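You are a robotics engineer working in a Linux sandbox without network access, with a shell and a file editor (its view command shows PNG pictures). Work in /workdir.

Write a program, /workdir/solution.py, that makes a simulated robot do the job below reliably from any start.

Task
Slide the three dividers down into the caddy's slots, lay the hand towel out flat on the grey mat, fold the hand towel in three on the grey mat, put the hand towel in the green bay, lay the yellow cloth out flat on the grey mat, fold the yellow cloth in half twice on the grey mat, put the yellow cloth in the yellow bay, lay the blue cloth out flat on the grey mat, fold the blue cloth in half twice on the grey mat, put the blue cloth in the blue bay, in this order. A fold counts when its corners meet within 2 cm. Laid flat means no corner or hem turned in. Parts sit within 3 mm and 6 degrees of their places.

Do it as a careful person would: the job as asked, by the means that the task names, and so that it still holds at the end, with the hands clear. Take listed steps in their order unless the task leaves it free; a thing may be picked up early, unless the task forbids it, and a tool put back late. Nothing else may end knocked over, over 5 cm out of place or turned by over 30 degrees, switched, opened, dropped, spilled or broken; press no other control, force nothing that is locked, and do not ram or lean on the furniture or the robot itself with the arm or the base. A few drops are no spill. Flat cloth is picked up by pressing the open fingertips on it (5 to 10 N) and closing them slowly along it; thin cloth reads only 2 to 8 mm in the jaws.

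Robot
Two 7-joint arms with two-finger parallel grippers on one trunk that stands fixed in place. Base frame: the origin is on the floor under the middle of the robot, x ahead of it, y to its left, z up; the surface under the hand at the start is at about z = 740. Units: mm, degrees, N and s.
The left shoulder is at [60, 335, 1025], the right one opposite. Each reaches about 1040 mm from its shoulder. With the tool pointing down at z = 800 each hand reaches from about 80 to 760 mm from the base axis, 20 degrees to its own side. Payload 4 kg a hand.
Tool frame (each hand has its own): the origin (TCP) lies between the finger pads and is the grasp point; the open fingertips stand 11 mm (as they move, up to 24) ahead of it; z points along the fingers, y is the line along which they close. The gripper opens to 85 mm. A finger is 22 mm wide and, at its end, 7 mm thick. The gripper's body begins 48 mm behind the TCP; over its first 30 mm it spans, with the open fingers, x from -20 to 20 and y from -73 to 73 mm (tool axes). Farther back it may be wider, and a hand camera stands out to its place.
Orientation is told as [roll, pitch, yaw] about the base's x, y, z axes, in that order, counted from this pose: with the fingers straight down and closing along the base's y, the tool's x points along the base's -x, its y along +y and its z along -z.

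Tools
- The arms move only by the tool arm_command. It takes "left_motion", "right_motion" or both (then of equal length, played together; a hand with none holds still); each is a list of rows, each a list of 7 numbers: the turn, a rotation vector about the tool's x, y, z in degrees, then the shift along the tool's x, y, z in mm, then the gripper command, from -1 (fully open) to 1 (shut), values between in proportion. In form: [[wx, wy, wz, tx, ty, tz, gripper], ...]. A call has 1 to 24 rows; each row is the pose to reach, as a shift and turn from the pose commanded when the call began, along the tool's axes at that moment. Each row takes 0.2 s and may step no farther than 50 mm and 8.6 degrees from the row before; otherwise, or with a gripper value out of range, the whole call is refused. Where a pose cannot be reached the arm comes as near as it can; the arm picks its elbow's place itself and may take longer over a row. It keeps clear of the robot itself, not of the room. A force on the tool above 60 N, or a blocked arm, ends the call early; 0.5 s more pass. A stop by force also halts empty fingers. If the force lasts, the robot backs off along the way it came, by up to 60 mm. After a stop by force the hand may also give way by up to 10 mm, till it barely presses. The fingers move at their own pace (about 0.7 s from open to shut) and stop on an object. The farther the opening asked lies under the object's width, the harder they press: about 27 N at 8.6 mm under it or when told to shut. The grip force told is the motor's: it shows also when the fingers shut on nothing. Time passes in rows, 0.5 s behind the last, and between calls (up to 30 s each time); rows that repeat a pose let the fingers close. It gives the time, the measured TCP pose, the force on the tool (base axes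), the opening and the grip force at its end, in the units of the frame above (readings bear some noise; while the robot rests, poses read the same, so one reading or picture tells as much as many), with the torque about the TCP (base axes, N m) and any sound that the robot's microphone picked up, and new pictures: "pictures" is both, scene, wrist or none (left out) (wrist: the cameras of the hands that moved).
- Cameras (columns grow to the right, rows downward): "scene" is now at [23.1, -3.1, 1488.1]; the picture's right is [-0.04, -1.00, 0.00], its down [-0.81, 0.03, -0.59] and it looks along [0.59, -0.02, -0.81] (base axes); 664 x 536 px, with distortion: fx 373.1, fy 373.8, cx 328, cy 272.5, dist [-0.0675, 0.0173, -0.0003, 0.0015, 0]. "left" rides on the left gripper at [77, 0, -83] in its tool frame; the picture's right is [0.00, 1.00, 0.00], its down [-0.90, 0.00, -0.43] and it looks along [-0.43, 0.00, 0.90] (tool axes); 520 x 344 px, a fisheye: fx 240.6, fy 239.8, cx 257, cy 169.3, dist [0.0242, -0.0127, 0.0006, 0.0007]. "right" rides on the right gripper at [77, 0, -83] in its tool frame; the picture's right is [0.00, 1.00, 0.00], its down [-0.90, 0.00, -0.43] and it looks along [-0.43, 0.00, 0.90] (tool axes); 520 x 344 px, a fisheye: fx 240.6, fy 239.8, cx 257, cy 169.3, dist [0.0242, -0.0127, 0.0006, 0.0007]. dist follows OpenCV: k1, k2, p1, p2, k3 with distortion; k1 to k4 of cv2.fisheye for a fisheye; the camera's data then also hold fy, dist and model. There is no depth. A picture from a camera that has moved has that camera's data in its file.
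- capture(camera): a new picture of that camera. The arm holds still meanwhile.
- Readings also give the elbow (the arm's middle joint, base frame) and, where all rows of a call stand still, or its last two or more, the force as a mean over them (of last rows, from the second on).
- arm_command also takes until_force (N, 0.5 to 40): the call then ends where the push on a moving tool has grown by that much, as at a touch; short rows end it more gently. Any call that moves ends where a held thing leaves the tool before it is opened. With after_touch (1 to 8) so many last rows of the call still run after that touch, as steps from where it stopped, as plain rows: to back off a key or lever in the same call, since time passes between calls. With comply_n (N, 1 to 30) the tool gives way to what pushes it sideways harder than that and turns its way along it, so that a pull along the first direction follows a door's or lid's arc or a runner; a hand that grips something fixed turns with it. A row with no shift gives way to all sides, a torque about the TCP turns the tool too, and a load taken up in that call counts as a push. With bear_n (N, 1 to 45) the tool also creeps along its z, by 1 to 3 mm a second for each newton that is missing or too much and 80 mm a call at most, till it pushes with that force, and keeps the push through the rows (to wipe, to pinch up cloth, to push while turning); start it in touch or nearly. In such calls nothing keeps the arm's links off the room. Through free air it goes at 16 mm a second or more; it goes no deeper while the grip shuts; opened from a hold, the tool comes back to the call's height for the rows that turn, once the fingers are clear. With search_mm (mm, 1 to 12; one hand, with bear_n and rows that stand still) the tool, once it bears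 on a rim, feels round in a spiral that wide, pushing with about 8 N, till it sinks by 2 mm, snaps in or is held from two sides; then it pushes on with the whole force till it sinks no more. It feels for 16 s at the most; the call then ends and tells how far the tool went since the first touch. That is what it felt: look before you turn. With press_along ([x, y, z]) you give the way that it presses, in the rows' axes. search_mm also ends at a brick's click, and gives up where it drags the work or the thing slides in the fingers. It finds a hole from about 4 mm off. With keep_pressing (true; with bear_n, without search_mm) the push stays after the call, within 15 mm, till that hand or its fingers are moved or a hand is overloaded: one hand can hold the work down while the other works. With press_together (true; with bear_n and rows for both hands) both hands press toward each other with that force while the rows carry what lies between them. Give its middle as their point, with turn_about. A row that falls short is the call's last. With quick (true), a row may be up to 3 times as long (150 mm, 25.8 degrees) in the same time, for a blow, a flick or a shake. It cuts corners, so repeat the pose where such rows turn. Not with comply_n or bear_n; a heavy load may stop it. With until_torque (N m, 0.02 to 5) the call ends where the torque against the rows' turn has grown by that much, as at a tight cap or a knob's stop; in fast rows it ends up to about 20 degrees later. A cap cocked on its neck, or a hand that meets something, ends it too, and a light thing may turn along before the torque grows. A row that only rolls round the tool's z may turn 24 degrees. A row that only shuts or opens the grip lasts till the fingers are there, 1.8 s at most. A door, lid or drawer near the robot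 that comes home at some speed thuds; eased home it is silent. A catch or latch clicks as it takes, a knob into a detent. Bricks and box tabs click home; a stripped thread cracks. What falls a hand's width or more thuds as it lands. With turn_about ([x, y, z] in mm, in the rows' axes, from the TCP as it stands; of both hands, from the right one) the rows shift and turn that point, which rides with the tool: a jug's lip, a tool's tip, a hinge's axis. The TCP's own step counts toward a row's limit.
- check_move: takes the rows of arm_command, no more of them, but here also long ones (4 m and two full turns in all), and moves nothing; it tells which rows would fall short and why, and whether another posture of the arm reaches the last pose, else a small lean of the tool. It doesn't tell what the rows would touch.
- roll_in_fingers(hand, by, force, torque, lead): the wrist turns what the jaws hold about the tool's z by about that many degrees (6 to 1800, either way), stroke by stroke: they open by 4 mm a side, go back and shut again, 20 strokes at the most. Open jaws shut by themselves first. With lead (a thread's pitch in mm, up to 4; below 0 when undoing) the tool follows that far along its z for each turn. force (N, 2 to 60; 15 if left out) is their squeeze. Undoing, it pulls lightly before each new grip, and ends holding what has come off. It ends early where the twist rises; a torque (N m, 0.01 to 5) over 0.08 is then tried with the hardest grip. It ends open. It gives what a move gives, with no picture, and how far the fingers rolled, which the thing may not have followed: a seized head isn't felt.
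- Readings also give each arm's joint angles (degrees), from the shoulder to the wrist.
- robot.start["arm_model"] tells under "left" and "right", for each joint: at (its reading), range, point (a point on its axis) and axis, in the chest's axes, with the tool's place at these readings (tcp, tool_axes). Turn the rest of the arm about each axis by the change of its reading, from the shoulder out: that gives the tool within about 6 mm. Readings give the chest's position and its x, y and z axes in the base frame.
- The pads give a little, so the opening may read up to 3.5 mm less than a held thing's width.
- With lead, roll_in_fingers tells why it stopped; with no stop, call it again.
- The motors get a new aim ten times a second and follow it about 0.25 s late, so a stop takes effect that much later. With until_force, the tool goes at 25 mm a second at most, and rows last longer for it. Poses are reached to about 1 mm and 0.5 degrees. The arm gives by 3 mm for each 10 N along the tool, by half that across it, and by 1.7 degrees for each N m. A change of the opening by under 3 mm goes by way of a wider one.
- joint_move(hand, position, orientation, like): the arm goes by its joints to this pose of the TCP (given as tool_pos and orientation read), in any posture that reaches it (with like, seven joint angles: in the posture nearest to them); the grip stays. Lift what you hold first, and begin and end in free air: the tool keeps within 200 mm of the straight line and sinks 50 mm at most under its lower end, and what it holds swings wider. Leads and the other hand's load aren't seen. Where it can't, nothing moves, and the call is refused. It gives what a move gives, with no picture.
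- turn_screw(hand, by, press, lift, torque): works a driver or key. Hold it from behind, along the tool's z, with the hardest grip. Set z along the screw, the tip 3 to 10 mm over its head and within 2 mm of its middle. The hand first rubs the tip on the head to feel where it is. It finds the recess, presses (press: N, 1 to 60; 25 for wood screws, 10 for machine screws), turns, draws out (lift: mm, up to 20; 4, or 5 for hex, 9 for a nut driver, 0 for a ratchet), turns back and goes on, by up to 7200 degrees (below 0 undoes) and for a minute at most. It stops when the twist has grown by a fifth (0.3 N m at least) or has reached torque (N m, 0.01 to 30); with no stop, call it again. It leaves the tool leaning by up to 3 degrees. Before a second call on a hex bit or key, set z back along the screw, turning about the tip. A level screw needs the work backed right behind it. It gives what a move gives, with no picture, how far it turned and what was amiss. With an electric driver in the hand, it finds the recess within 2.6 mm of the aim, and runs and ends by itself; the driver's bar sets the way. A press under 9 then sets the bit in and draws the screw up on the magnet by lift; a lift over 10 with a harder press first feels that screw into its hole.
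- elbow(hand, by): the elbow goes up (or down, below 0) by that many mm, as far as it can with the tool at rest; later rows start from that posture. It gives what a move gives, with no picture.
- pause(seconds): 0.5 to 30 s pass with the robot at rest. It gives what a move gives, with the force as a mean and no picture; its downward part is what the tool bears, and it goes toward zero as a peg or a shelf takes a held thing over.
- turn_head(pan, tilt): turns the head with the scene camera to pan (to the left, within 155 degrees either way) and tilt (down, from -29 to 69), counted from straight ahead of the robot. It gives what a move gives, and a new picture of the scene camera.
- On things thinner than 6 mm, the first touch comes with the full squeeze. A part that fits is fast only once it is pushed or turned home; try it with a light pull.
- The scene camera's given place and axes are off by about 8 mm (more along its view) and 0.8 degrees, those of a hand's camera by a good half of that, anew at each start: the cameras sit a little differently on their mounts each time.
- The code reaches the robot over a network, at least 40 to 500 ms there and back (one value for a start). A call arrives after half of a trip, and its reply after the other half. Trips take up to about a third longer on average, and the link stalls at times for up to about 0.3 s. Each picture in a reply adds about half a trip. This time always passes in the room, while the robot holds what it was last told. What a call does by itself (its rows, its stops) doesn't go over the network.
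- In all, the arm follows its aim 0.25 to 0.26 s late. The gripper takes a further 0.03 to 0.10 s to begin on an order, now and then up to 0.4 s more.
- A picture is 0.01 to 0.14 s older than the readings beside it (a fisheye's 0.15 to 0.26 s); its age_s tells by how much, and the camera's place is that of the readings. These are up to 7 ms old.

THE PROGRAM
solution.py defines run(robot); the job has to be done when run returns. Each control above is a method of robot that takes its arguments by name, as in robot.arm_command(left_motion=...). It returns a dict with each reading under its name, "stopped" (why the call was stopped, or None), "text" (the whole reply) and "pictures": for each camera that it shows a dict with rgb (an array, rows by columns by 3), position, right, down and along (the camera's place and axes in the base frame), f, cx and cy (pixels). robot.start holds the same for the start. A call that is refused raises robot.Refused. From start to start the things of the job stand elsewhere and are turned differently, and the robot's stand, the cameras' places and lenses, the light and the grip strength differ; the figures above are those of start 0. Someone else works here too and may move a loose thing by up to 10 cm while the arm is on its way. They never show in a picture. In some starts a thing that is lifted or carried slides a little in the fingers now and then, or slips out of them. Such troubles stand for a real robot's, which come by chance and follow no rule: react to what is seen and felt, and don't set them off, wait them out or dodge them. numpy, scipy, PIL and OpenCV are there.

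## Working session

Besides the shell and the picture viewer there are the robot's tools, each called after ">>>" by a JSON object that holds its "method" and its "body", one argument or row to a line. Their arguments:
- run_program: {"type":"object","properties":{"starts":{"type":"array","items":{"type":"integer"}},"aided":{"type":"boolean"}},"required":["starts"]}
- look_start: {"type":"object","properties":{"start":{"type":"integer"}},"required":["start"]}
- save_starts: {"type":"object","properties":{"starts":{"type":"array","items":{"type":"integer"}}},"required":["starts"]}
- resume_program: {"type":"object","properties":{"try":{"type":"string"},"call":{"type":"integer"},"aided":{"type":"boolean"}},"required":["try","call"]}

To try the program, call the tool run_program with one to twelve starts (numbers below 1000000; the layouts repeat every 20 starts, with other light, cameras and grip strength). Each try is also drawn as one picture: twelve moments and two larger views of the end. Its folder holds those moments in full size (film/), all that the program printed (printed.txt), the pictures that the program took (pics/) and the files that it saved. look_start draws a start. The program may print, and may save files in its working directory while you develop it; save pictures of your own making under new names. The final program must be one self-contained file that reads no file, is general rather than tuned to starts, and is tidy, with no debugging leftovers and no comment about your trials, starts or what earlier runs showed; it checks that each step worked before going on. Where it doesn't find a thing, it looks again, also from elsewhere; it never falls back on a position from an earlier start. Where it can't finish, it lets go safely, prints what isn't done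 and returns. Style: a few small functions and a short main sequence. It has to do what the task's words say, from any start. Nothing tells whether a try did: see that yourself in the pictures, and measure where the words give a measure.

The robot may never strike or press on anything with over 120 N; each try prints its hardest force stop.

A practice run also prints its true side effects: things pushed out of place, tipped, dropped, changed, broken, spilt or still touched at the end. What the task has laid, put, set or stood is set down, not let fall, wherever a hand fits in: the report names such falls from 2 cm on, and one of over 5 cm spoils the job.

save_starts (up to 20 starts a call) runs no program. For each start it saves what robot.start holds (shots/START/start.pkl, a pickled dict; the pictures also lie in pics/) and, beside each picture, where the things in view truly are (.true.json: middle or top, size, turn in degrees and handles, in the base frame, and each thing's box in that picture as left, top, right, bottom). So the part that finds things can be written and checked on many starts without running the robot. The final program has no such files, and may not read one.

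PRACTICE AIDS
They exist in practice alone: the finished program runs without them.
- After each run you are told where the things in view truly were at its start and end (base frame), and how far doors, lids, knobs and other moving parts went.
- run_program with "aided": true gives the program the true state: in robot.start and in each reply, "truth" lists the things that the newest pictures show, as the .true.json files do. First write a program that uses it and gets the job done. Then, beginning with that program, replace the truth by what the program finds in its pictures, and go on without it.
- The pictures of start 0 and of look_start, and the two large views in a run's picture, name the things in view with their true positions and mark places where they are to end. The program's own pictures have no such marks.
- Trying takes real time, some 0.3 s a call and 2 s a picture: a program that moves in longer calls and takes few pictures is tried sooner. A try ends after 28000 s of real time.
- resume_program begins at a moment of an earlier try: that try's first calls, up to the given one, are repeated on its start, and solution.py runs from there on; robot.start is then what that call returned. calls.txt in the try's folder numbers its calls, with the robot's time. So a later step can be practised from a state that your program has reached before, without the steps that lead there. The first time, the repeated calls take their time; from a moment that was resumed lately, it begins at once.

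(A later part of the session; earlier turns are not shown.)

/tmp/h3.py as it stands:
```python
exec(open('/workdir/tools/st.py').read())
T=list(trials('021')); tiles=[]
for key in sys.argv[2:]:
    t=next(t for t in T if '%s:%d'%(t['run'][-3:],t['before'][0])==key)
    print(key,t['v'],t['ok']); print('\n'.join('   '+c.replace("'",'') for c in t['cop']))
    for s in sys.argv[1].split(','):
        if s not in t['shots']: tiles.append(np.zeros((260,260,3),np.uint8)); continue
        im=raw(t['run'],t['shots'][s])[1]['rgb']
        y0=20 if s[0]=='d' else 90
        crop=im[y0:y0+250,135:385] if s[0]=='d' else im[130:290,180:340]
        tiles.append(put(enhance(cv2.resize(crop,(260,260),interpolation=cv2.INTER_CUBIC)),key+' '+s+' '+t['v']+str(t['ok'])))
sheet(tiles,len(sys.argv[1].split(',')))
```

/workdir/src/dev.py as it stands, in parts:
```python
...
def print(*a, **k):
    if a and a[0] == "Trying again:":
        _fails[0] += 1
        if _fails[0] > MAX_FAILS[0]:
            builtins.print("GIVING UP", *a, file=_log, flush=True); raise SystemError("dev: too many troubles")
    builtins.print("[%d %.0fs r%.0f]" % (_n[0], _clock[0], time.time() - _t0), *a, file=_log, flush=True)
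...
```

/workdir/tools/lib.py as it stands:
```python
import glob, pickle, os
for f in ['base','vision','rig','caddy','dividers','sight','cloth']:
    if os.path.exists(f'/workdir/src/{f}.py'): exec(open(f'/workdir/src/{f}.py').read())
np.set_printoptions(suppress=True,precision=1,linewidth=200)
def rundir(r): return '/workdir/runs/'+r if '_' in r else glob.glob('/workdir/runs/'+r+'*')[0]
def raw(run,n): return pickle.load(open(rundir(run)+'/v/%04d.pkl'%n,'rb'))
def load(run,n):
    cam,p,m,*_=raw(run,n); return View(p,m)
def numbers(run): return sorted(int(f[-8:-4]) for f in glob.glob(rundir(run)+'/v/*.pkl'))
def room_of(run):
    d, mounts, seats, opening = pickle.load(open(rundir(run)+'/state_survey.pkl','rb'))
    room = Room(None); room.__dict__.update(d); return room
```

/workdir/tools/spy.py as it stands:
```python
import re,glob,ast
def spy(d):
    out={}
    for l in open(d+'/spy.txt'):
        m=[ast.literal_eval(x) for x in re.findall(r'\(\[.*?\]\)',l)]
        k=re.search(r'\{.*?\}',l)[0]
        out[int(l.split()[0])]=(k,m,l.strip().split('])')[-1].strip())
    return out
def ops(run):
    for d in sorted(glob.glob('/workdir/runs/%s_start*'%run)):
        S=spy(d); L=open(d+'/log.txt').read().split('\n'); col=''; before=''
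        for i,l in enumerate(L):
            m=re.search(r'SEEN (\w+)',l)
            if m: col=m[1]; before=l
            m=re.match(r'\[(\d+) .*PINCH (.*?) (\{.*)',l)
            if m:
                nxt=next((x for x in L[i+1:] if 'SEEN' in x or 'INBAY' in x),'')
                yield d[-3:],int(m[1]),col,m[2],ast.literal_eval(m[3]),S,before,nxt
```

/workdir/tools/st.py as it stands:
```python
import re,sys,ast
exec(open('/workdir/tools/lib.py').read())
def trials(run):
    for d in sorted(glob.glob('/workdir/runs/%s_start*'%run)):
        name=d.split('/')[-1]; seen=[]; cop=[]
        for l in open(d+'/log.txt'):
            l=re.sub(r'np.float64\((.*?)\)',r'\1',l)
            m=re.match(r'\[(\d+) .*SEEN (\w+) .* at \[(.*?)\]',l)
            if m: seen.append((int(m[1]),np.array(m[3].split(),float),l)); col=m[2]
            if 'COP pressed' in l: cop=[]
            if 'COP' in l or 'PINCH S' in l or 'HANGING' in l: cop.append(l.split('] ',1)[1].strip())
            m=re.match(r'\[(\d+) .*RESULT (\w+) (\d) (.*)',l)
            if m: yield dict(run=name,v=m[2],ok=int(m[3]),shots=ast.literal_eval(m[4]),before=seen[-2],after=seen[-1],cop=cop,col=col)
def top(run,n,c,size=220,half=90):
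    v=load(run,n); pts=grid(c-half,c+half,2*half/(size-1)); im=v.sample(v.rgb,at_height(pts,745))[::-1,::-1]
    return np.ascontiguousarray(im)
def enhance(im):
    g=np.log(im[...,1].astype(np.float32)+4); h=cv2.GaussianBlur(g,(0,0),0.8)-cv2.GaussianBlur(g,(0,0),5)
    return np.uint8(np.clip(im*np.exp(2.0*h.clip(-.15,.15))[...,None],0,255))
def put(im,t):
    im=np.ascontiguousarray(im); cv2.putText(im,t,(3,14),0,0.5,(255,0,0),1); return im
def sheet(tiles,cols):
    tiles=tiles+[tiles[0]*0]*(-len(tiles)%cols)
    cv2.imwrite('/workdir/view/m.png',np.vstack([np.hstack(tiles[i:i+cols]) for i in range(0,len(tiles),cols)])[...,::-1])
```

View /workdir/view/m2.png

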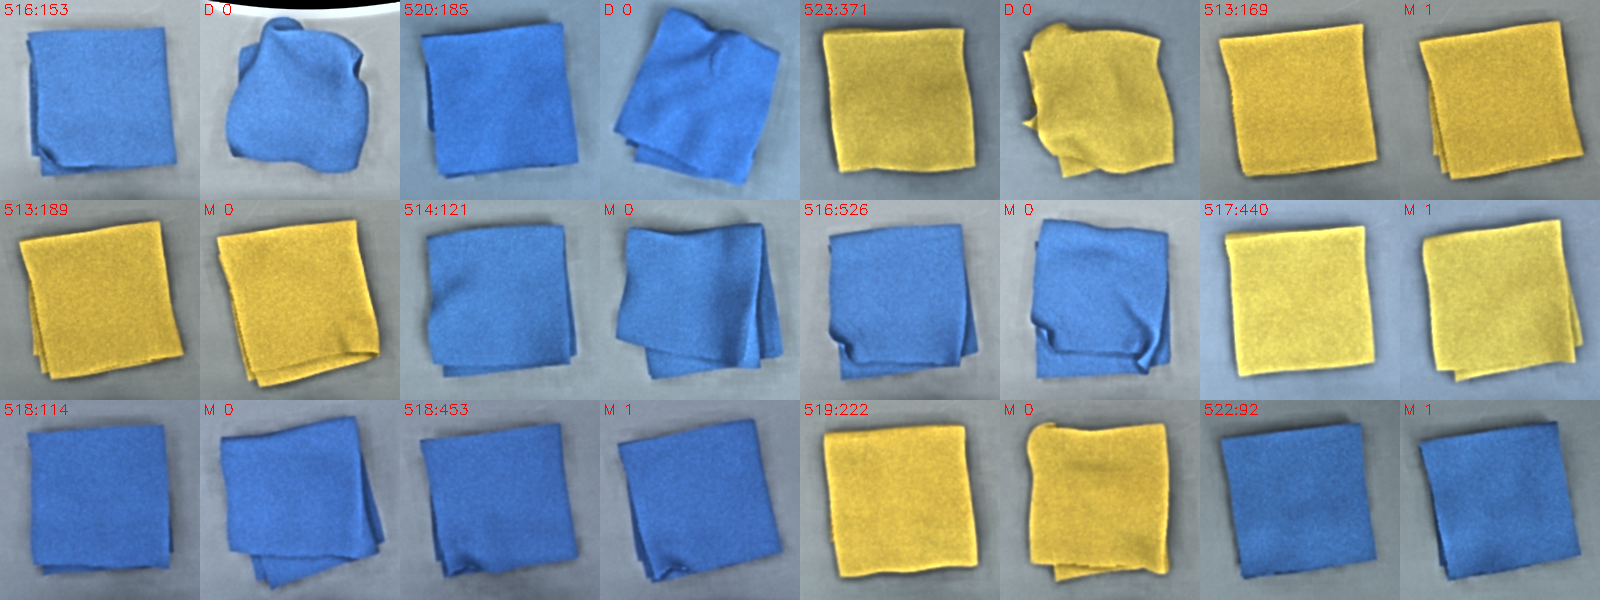

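View /workdir/view/m.png

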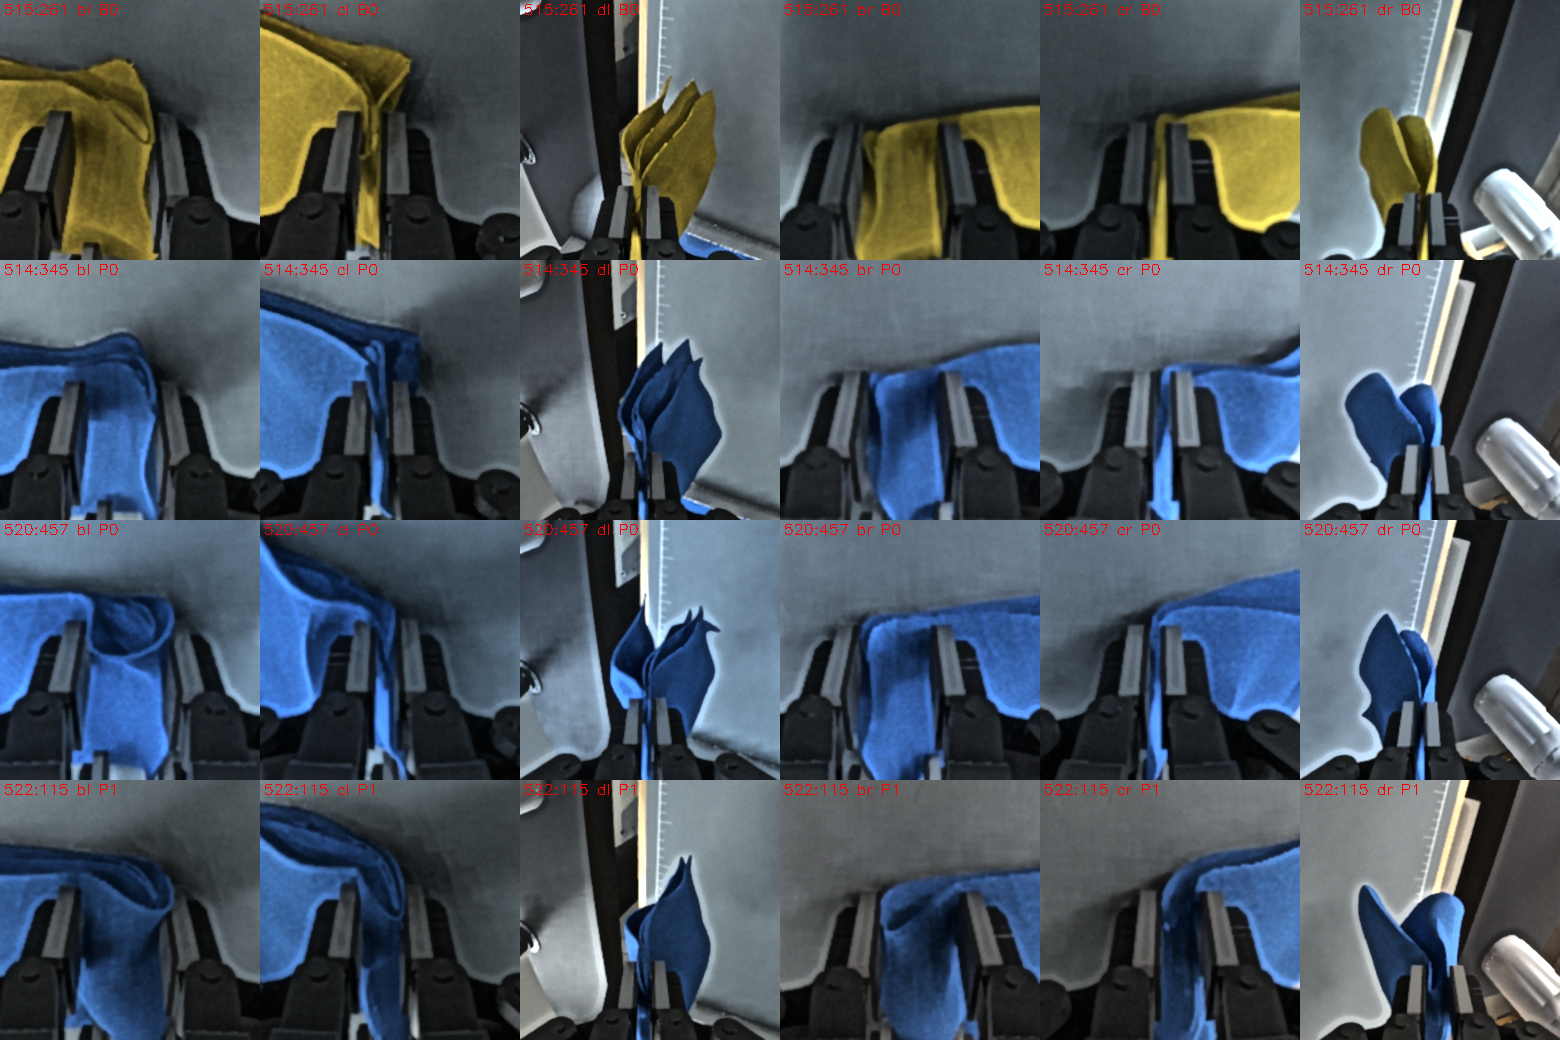

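```bash
cd /workdir; grep -n -i -A28 "def bundle\|def try_bundle" exp/e2.py exp/e3.py | cut -c1-220 | head -90; cat tools/bund.py; grep -h -i "bundle" runs/013_*/log.txt | cut -c1-200 | head -40
```

```text
import sys, cv2, numpy as np, glob, re
# bund.py run starts... : per bundle inspection a top view + side view, labelled with the action and grips
run=sys.argv[1]; tiles=[]
for s in sys.argv[2:]:
    d='/workdir/runs/%s_start%s'%(run,s); have=sorted(int(f[-8:-4]) for f in glob.glob(d+'/o/*.png')); act=''; grips=[]
    for l in open(d+'/log.txt'):
        if not l.startswith('['): continue
        n=int(l[1:].split()[0]); w=l.split()[3:]
        if w[0] in ('MIDDLE','STOW'): act=w[0][0]+' '+' '.join(w[1:3 if w[0]=='STOW' else 4]); grips=[]
        if w[0]=='PLAN': act=''
        if w[0]=='PINCH': grips.append(w[1][0]+w[-1])
        if w[0]=='trouble:' and act and 'bad fold' not in l: print(s,n,act,grips,' '.join(w[1:]))
        if w[0]=='FOLDED?' and act and not act.startswith('M two 48'):
            side=[h for h in have if h>n][:1]
            top=cv2.getRectSubPix(cv2.imread(d+'/o/%04d.png'%n),(200,200),(220,220))
            sd=cv2.imread(d+'/o/%04d.png'%side[0]) if side else top
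            t=np.hstack([top,cv2.resize(sd,(200,200),interpolation=cv2.INTER_AREA)]); t=np.vstack([t,np.full((20,400,3),255,np.uint8)])
            cv2.putText(t,'%s:%d %s %s'%(s,n,act,' '.join(grips)),(3,215),0,0.5,(0,0,0),1); tiles.append((act,t))
cols=4; tiles=[t for a,t in tiles]; tiles+=[tiles[0]*0]*(-len(tiles)%cols)
for k in range(0,len(tiles),32): cv2.imwrite('/workdir/view/b%d.png'%(k//32),np.vstack([np.hstack(tiles[i:i+cols]) for i in range(k,min(k+32,len(tiles)),cols)]))
print(len(tiles))
[258 658s r1724] SEEN bundle area 35650.0 box [409.3 266.3   0. ] [260. 158.] gap 17.0
[278 704s r1840] SEEN bundle area 42902.0 box [443.3 264.6  -8. ] [268.9 195.2] gap 58.2
[130 345s r891] SEEN bundle area 33732.0 box [433.  236.5  -1. ] [262.  135.3] gap 9.5
[150 399s r1038] SEEN bundle area 39155.0 box [423.9 270.3  -3.3] [260. 208.] gap 80.4
[261 661s r1726] SEEN bundle area 33258.0 box [451.2 245.    3.9] [273.6 156.2] gap 40.2
[280 712s r1845] SEEN bundle area 32446.0 box [429.1 243.  -11.5] [276.2 159.2] gap 53.2
[195 497s r1401] SEEN bundle area 32104.0 box [419.8 221.9  -2.1] [276.8 125.6] gap 15.4
[215 551s r1572] SEEN bundle area 31491.0 box [405.7 270.9   2.8] [284.9 126.9] gap 22.6
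```

```bash
cd /workdir; python3 /tmp/h3.py al,bl,cl,dl 513:169 518:453 522:92 517:440 514:121 518:114 519:222 516:526 | grep -v levelled; python3 - <<'E'
import cv2,numpy as np
m=cv2.imread('/workdir/view/m.png'); m=m[:,260:]; cv2.imwrite('/workdir/view/m.png',np.hstack([m[:1040],m[1040:]]))
E
```

```text
513:169 M 1
   COP pressed {left: -24} {l: (2.9, 0, 8.9, 53.6, -2.1)}
   COP half {left: 15} {l: (6.5, 0, 8.9, 24.8, 1.7)}
   COP shut {left: -5} {l: (21.8, 0, 10.6, 7.6, 3.3)}
   PINCH S M {left: ([406.0, 175.0, -3.0, -84.0], 5.7)}
   HANGING [5.2] [array([-0.3, -0.2, -0.2])]
518:453 M 1
   COP pressed {left: -8} {l: (2.9, 0, 8.7, 53.0, -1.8)}
   COP half {left: -5} {l: (5.4, 0, 9.4, 23.3, 1.9)}
   COP shut {left: 10} {l: (20.8, 0, 9.2, 7.6, 3.4)}
   PINCH S M {left: ([408.0, 166.0, 3.0, 98.0], 6.2)}
   HANGING [4.5] [array([-0.1,  0.2, -0.2])]
522:92 M 1
   COP pressed {left: -17} {l: (2.9, 0, 8.5, 53.1, -2.1)}
   COP half {left: 11} {l: (6.5, 0, 9.4, 24.9, 1.4)}
   COP shut {left: 1} {l: (21.6, 0, 11.3, 8.1, 3.2)}
   PINCH S M {left: ([411.0, 201.0, 3.0, 97.0], 6.2)}
   HANGING [4.9] [array([-0.2, -0.1, -0.1])]
517:440 M 1
   COP pressed {left: -14} {l: (2.9, 0, 9.0, 53.2, -2.1)}
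   COP half {left: -3} {l: (5.9, 0, 9.9, 24.1, 1.5)}
   COP shut {left: 0} {l: (20.7, 0, 9.1, 6.2, 2.9)}
   PINCH S M {left: ([429.0, 195.0, -3.0, -87.0], 4.8)}
   HANGING [4.8] [array([-0.2,  0.2, -0.3])]
514:121 M 0
   COP pressed {left: -22} {l: (3.1, 0, 7.7, 52.7, -1.7)}
   COP half {left: 7} {l: (7.2, 0, 10.0, 23.2, 1.9)}
   COP shut {left: 10} {l: (21.1, 0, 9.8, 4.3, 2.7)}
   PINCH S M {left: ([419.0, 191.0, 3.0, 96.0], 3.4)}
   HANGING [3.2] [array([-0.5,  0.2, -0.1])]
518:114 M 0
   COP pressed {left: -20} {l: (3.0, 0, 8.4, 53.5, -1.9)}
   COP half {left: 8} {l: (6.8, 0, 7.6, 24.0, 2.0)}
   COP shut {left: 2} {l: (21.0, 0, 8.6, 3.6, 2.6)}
   PINCH S M {left: ([429.0, 174.0, -3.0, -86.0], 3.6)}
   HANGING [3.6] [array([-0.4,  0.3, -0. ])]
519:222 M 0
   COP pressed {left: -12} {l: (2.9, 0, 9.0, 53.1, -2.2)}
   COP half {left: -13} {l: (5.8, 0, 7.7, 23.7, 1.4)}
   COP shut {left: -1} {l: (20.8, 0, 9.9, 6.3, 2.8)}
   PINCH S M {left: ([409.0, 176.0, -3.0, -86.0], 5.1)}
   HANGING [4.4] [array([-0.4,  0.4,  0.3])]
516:526 M 0
   COP pressed {left: -21} {l: (3.0, 0, 9.4, 53.5, -2.0)}
   COP half {left: 4} {l: (6.8, 0, 9.0, 23.4, 1.8)}
   COP shut {left: 0} {l: (21.6, 0, 10.0, 12.6, 4.3)}
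   PINCH S M {left: ([420.0, 193.0, -3.0, -83.0], 10.4)}
   HANGING [10.4] [array([-0.1,  0. , -0.1])]
```

View /workdir/view/m.png

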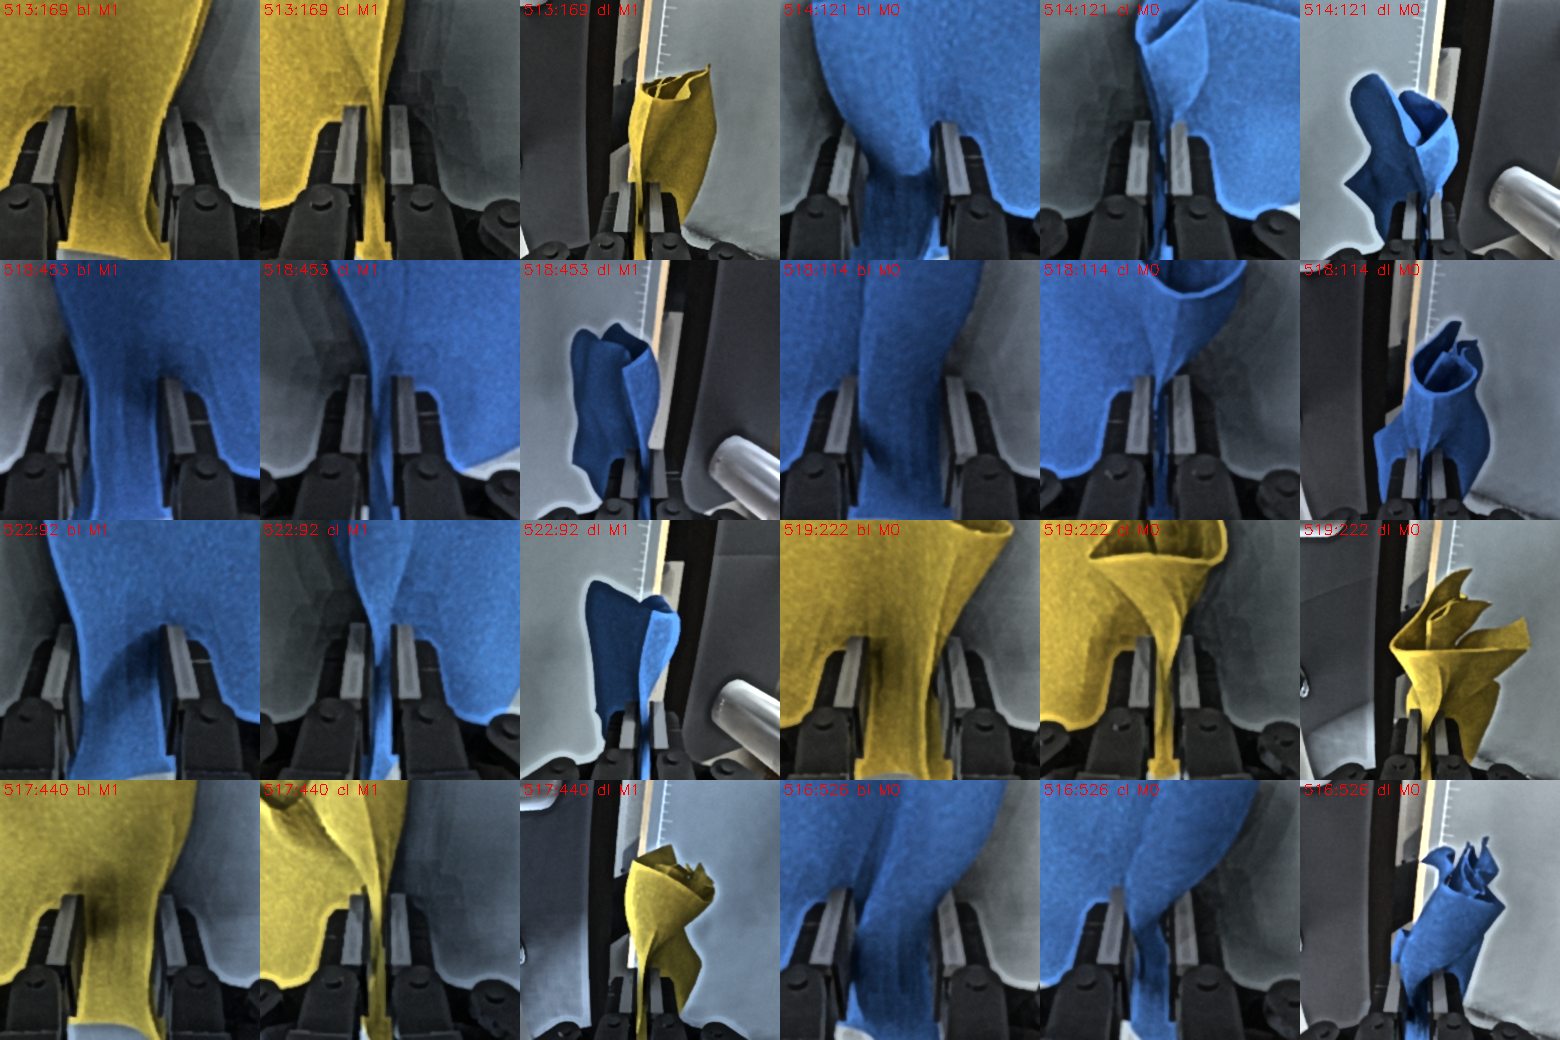

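```bash
cd /workdir; grep -n -A32 "def middle\|def by_middle\|def lift_middle" exp/e3.py | cut -c1-200 | head -70; grep -n "MIDDLE" exp/*.py | cut -c1-200; grep -h "MIDDLE" runs/01[3-7]_*/log.txt | cut -d' ' -f4- | sort | uniq -c | cut -c1-120
```

```text
exp/e4.py:78:    print("MIDDLE", round(cost, 1), aims)
exp/e5.py:95:    print("MIDDLE", kind, jaw, force)
      1 MIDDLE 0.0 {'left': array([ 533.8,  139.4,  740.8,   -0. ,    0. , -179.6]), 'right': array([323.3, 137.8, 740.8
      1 MIDDLE 0.0 {'left': array([ 534. ,  213.2,  740.9,   -0. ,    0. , -173.6]), 'right': array([324.5, 189.7, 740.9
      1 MIDDLE 0.0 {'left': array([ 534.1,  139. ,  740.8,   -0. ,    0. , -179.8]), 'right': array([322.3, 138.2, 740.8
      1 MIDDLE 0.0 {'left': array([ 544.3,  170. ,  740.9,    0. ,    0. , -184.2]), 'right': array([336.2, 185.4, 740.9
      1 MIDDLE 0.0 {'left': array([ 548.5,  194.2,  740.9,   -0. ,    0. , -175.2]), 'right': array([340.2, 176.6, 740.9
      1 MIDDLE 0.0 {'left': array([ 549.8,  181. ,  740.9,    0. ,    0. , -180.3]), 'right': array([340.1, 182.2, 740.9
      1 MIDDLE 0.0 {'left': array([ 550.1,  205.9,  740.8,    0. ,    0. , -180.2]), 'right': array([339.7, 206.5, 740.8
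      1 MIDDLE 0.0 {'left': array([ 550.3,  186.9,  740.9,    0. ,    0. , -180.9]), 'right': array([342.4, 190.3, 740.9
      1 MIDDLE 0.0 {'left': array([ 555.1,  182.3,  740.8,    0. ,    0. , -195.6]), 'right': array([355.3, 238. , 740.8
      1 MIDDLE 0.0 {'left': array([ 562.4,  215.2,  740.8,    0. ,    0. , -184.3]), 'right': array([352.5, 231. , 740.8
      1 MIDDLE 0.0 {'left': array([ 564.5,  194.5,  740.8,    0. ,    0. , -192.8]), 'right': array([359.6, 241.2, 740.8
      1 MIDDLE 0.0 {'left': array([ 571.6,  205.7,  740.8,    0. ,    0. , -186. ]), 'right': array([360.8, 227.9, 740.8
      1 MIDDLE 0.0 {'left': array([ 573. ,  204.4,  740.8,    0. ,    0. , -187.9]), 'right': array([362.6, 233.7, 740.8
      1 MIDDLE 0.0 {'left': array([ 574.6,  215.8,  740.9,   -0. ,    0. , -175.7]), 'right': array([365.6, 200. , 740.9
      1 MIDDLE 0.0 {'left': array([ 574.6,  216.1,  740.9,   -0. ,    0. , -175. ]), 'right': array([364.8, 197.6, 740.9
      1 MIDDLE 0.0 {'left': array([ 580.8,  199.7,  740.9,    0. ,    0. , -181.9]), 'right': array([370.3, 206.6, 740.9
      1 MIDDLE 0.0 {'left': array([ 588.6,  223.1,  741.1,   -0. ,    0. , -173.2]), 'right': array([382.2, 198.5, 741.1
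      1 MIDDLE 0.0 {'left': array([524.8, 138.9, 740.8,   0. ,   0. ,   1.2]), 'right': array([314.9, 134.5, 740.8,   0.
      1 MIDDLE 1.0 {'left': array([431.3, 189.8, 740.8,  -0. ,   0. , -92.6]), 'right': array([427.1,  98.9, 740.8,   0.
      1 MIDDLE 1.0 {'left': array([441.2, 228.5, 740.9,  -0. ,   0. , -91.1]), 'right': array([439.5, 138.2, 740.9,   0.
      1 MIDDLE 1.0 {'left': array([444.2, 253.6, 740.8,  -0. ,   0. , -89.5]), 'right': array([444.9, 162.7, 740.8,   0.
      1 MIDDLE 1.0 {'left': array([456.4, 273.3, 740.8,  -0. ,   0. , -90.4]), 'right': array([455.7, 182.1, 740.8,   0.
      1 MIDDLE 1.0 {'left': array([468.3, 260.4, 740.9,  -0. ,   0. , -90.9]), 'right': array([466.8, 168.7, 740.9,   0.
      1 MIDDLE 1.0 {'left': array([476.4, 252.2, 740.9,  -0. ,   0. , -91.1]), 'right': array([474.7, 162.2, 740.9,   0.
      1 MIDDLE 1.1 {'left': array([418.7, 178.6, 740.8,  -0. ,   0. , -90.6]), 'right': array([417.8,  90.3, 740.8,   0.
      1 MIDDLE 2.6 {'left': array([457.1, 263.1, 740.8,  -0. ,   0. , -93.2]), 'right': array([452. , 172.5, 740.8,   0.
      2 MIDDLE end 66 12
      1 MIDDLE end 66 20
      2 MIDDLE mid 66 12
      3 MIDDLE mid 66 20
      1 MIDDLE off 66 12
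      2 MIDDLE off 66 20
      1 MIDDLE seq 66 12
      2 MIDDLE seq 66 20
     18 MIDDLE two 48 10
      1 MIDDLE two 66 12
      3 MIDDLE two 66 20
```

```bash
cd /workdir; grep -n -B3 -A25 "bundle" exp/e2.py | cut -c1-190 | head -90; grep -n "STOW" exp/e[3-7].py | cut -c1-160; sed -n 85,112p exp/e5.py | cut -c1-200
```

```text
31-                    fold(room, o, 180, 125, HANDS); o = look(room, colour, "fold1")
32-                    style(STYLES[3:5]); fold(room, o, 90, 125, ("left",))
33-                for k in range(2):
34:                    o = look(room, colour, "bundle")
35-                    style([("side", 25, 70, 4), ("side", 17, 50, 5), ("side", 32, 85, 3)])
36:                    shift_bundle(room, o, 180 if colour == "green" else int(rng.choice([0, 90, 180])), np.array([420.0, 260.0]))
37-                continue
38-            spread_step(room, colour, o, rng)
39-        except Trouble as t:
40-            print("trouble:", t); put_down(room)
41-    draw(look(room, colour, "end"), "end")
exp/e3.py:37:                draw(o, "stowed"); print("STOWED", colour)
exp/e4.py:93:    print("STOW2", round(cost, 1), aims); draw(outline, "S2 " + style_tag(), aims.values())
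exp/e4.py:108:    print("STOW1", cost, hand); draw(outline, "S1 j%d" % jaw, [a])
exp/e4.py:206:                draw(o, "stowed"); print("STOWED", colour)
exp/e5.py:125:    print("STOW", kind, hem, round(cost, 1)); draw(outline, "S %s h%d" % (kind, hem), aims.values())
exp/e6.py:58:    print("STOWED", colour, TAG[0])
exp/e7.py:142:        print("STOWED", colour, tag)
    rear_left, rear_right, front_right, front_left = outline.figure(way)
    left, right = (rear_left + front_left) / 2, (rear_right + front_right) / 2
    across, way = unit(left - right), bearing(left - right) - 90
    half = (length(rear_left - front_left) + length(rear_right - front_right)) / 4
    hang, lay_way, tilt = half - jaw / 2, 90 * round(way / 90), None
    if kind in ("two", "seq"):
        cost, aims = pair_aims(room, [left - 15 * across, right + 15 * across], way)
    else:
        aims = one_hand(room, right + {"mid": 58, "off": 40, "end": 20}[kind] * across, way)
        hang, tilt = hang + {"mid": 12, "off": 25, "end": 45}[kind], {"end": (way + 90, 30), "off": (way + 90, 12)}.get(kind)
    print("MIDDLE", kind, jaw, force)
    draw(outline, "M %s j%d f%d l%d" % (kind, jaw, force, STYLE["lean"]), aims.values())
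    if kind == "seq":
        first, second = sorted(aims, key=lambda h: length(aims[h][:2] - right))
        pinch(room, {first: aims[first]}, jaw, force)
        held = tips(rig, [first])[first]
        rig.move({first: fingertips(aim_at(held, room.mat + 16, held[5], way - 90, 24), -1)}, 100)
        pose = fingertips(aims[second], -1)
        rig.move({second: [shifted(pose, *90 * across, 90), shifted(pose, dz=50)]}, 220, jaw)
        shut_on(room, {second: aims[second]}, {second: pose}, jaw, force)
    else:
        pinch(room, aims, jaw, force)
    end = np.mean([a[:2] for a in aims.values()], 0) + (half / 2 - jaw / 2 + 10) * heading(lay_way)
    hang_and_lay(room, list(aims), hang, lay_way, end, 35, tilt)
    middle = (left + right) / 2
    return placed([*middle, lay_way], [(u, v) for u in (half / 2 + 20, -half / 2 - 10) for v in (-length(left - right) / 2, length(left - right) / 2)])

def mock_stow(room, outline, kind, hem, diamond):
```

```bash
cd /workdir; cat > /tmp/h4.py <<'E'
exec(open('/workdir/tools/st.py').read())
sys.path.insert(0,'/workdir/tools')
from spy import *
tiles=[]
for s,n,col,tag,aims,S,before,nxt in ops('021'):
    if tag=='F2' and nxt:
        m=re.match(r'\[(\d+) .*SEEN (\w+) .* at \[(.*?)\]',nxt); run='021_start'+s
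        ws=[a[1] for a in aims.values()]
        a=put(enhance(top(run,int(m[1]),np.array(m[3].split(),float),200)),'%s:%d %.1f %.1f'%(s,n,*ws))
        try:
            cam,p=raw(run,n+1)[:2]
            if cam!='left': cam,p=raw(run,n+2)[:2]
            b=enhance(cv2.resize(p['rgb'][100:260,180:340],(200,200),interpolation=cv2.INTER_CUBIC))
        except Exception: b=a*0
        tiles+=[b,a]
print(len(tiles)//2)
k=int(sys.argv[1]); sheet(tiles[k:k+48],8)
E
python3 /tmp/h4.py 0
```

```text
41
```

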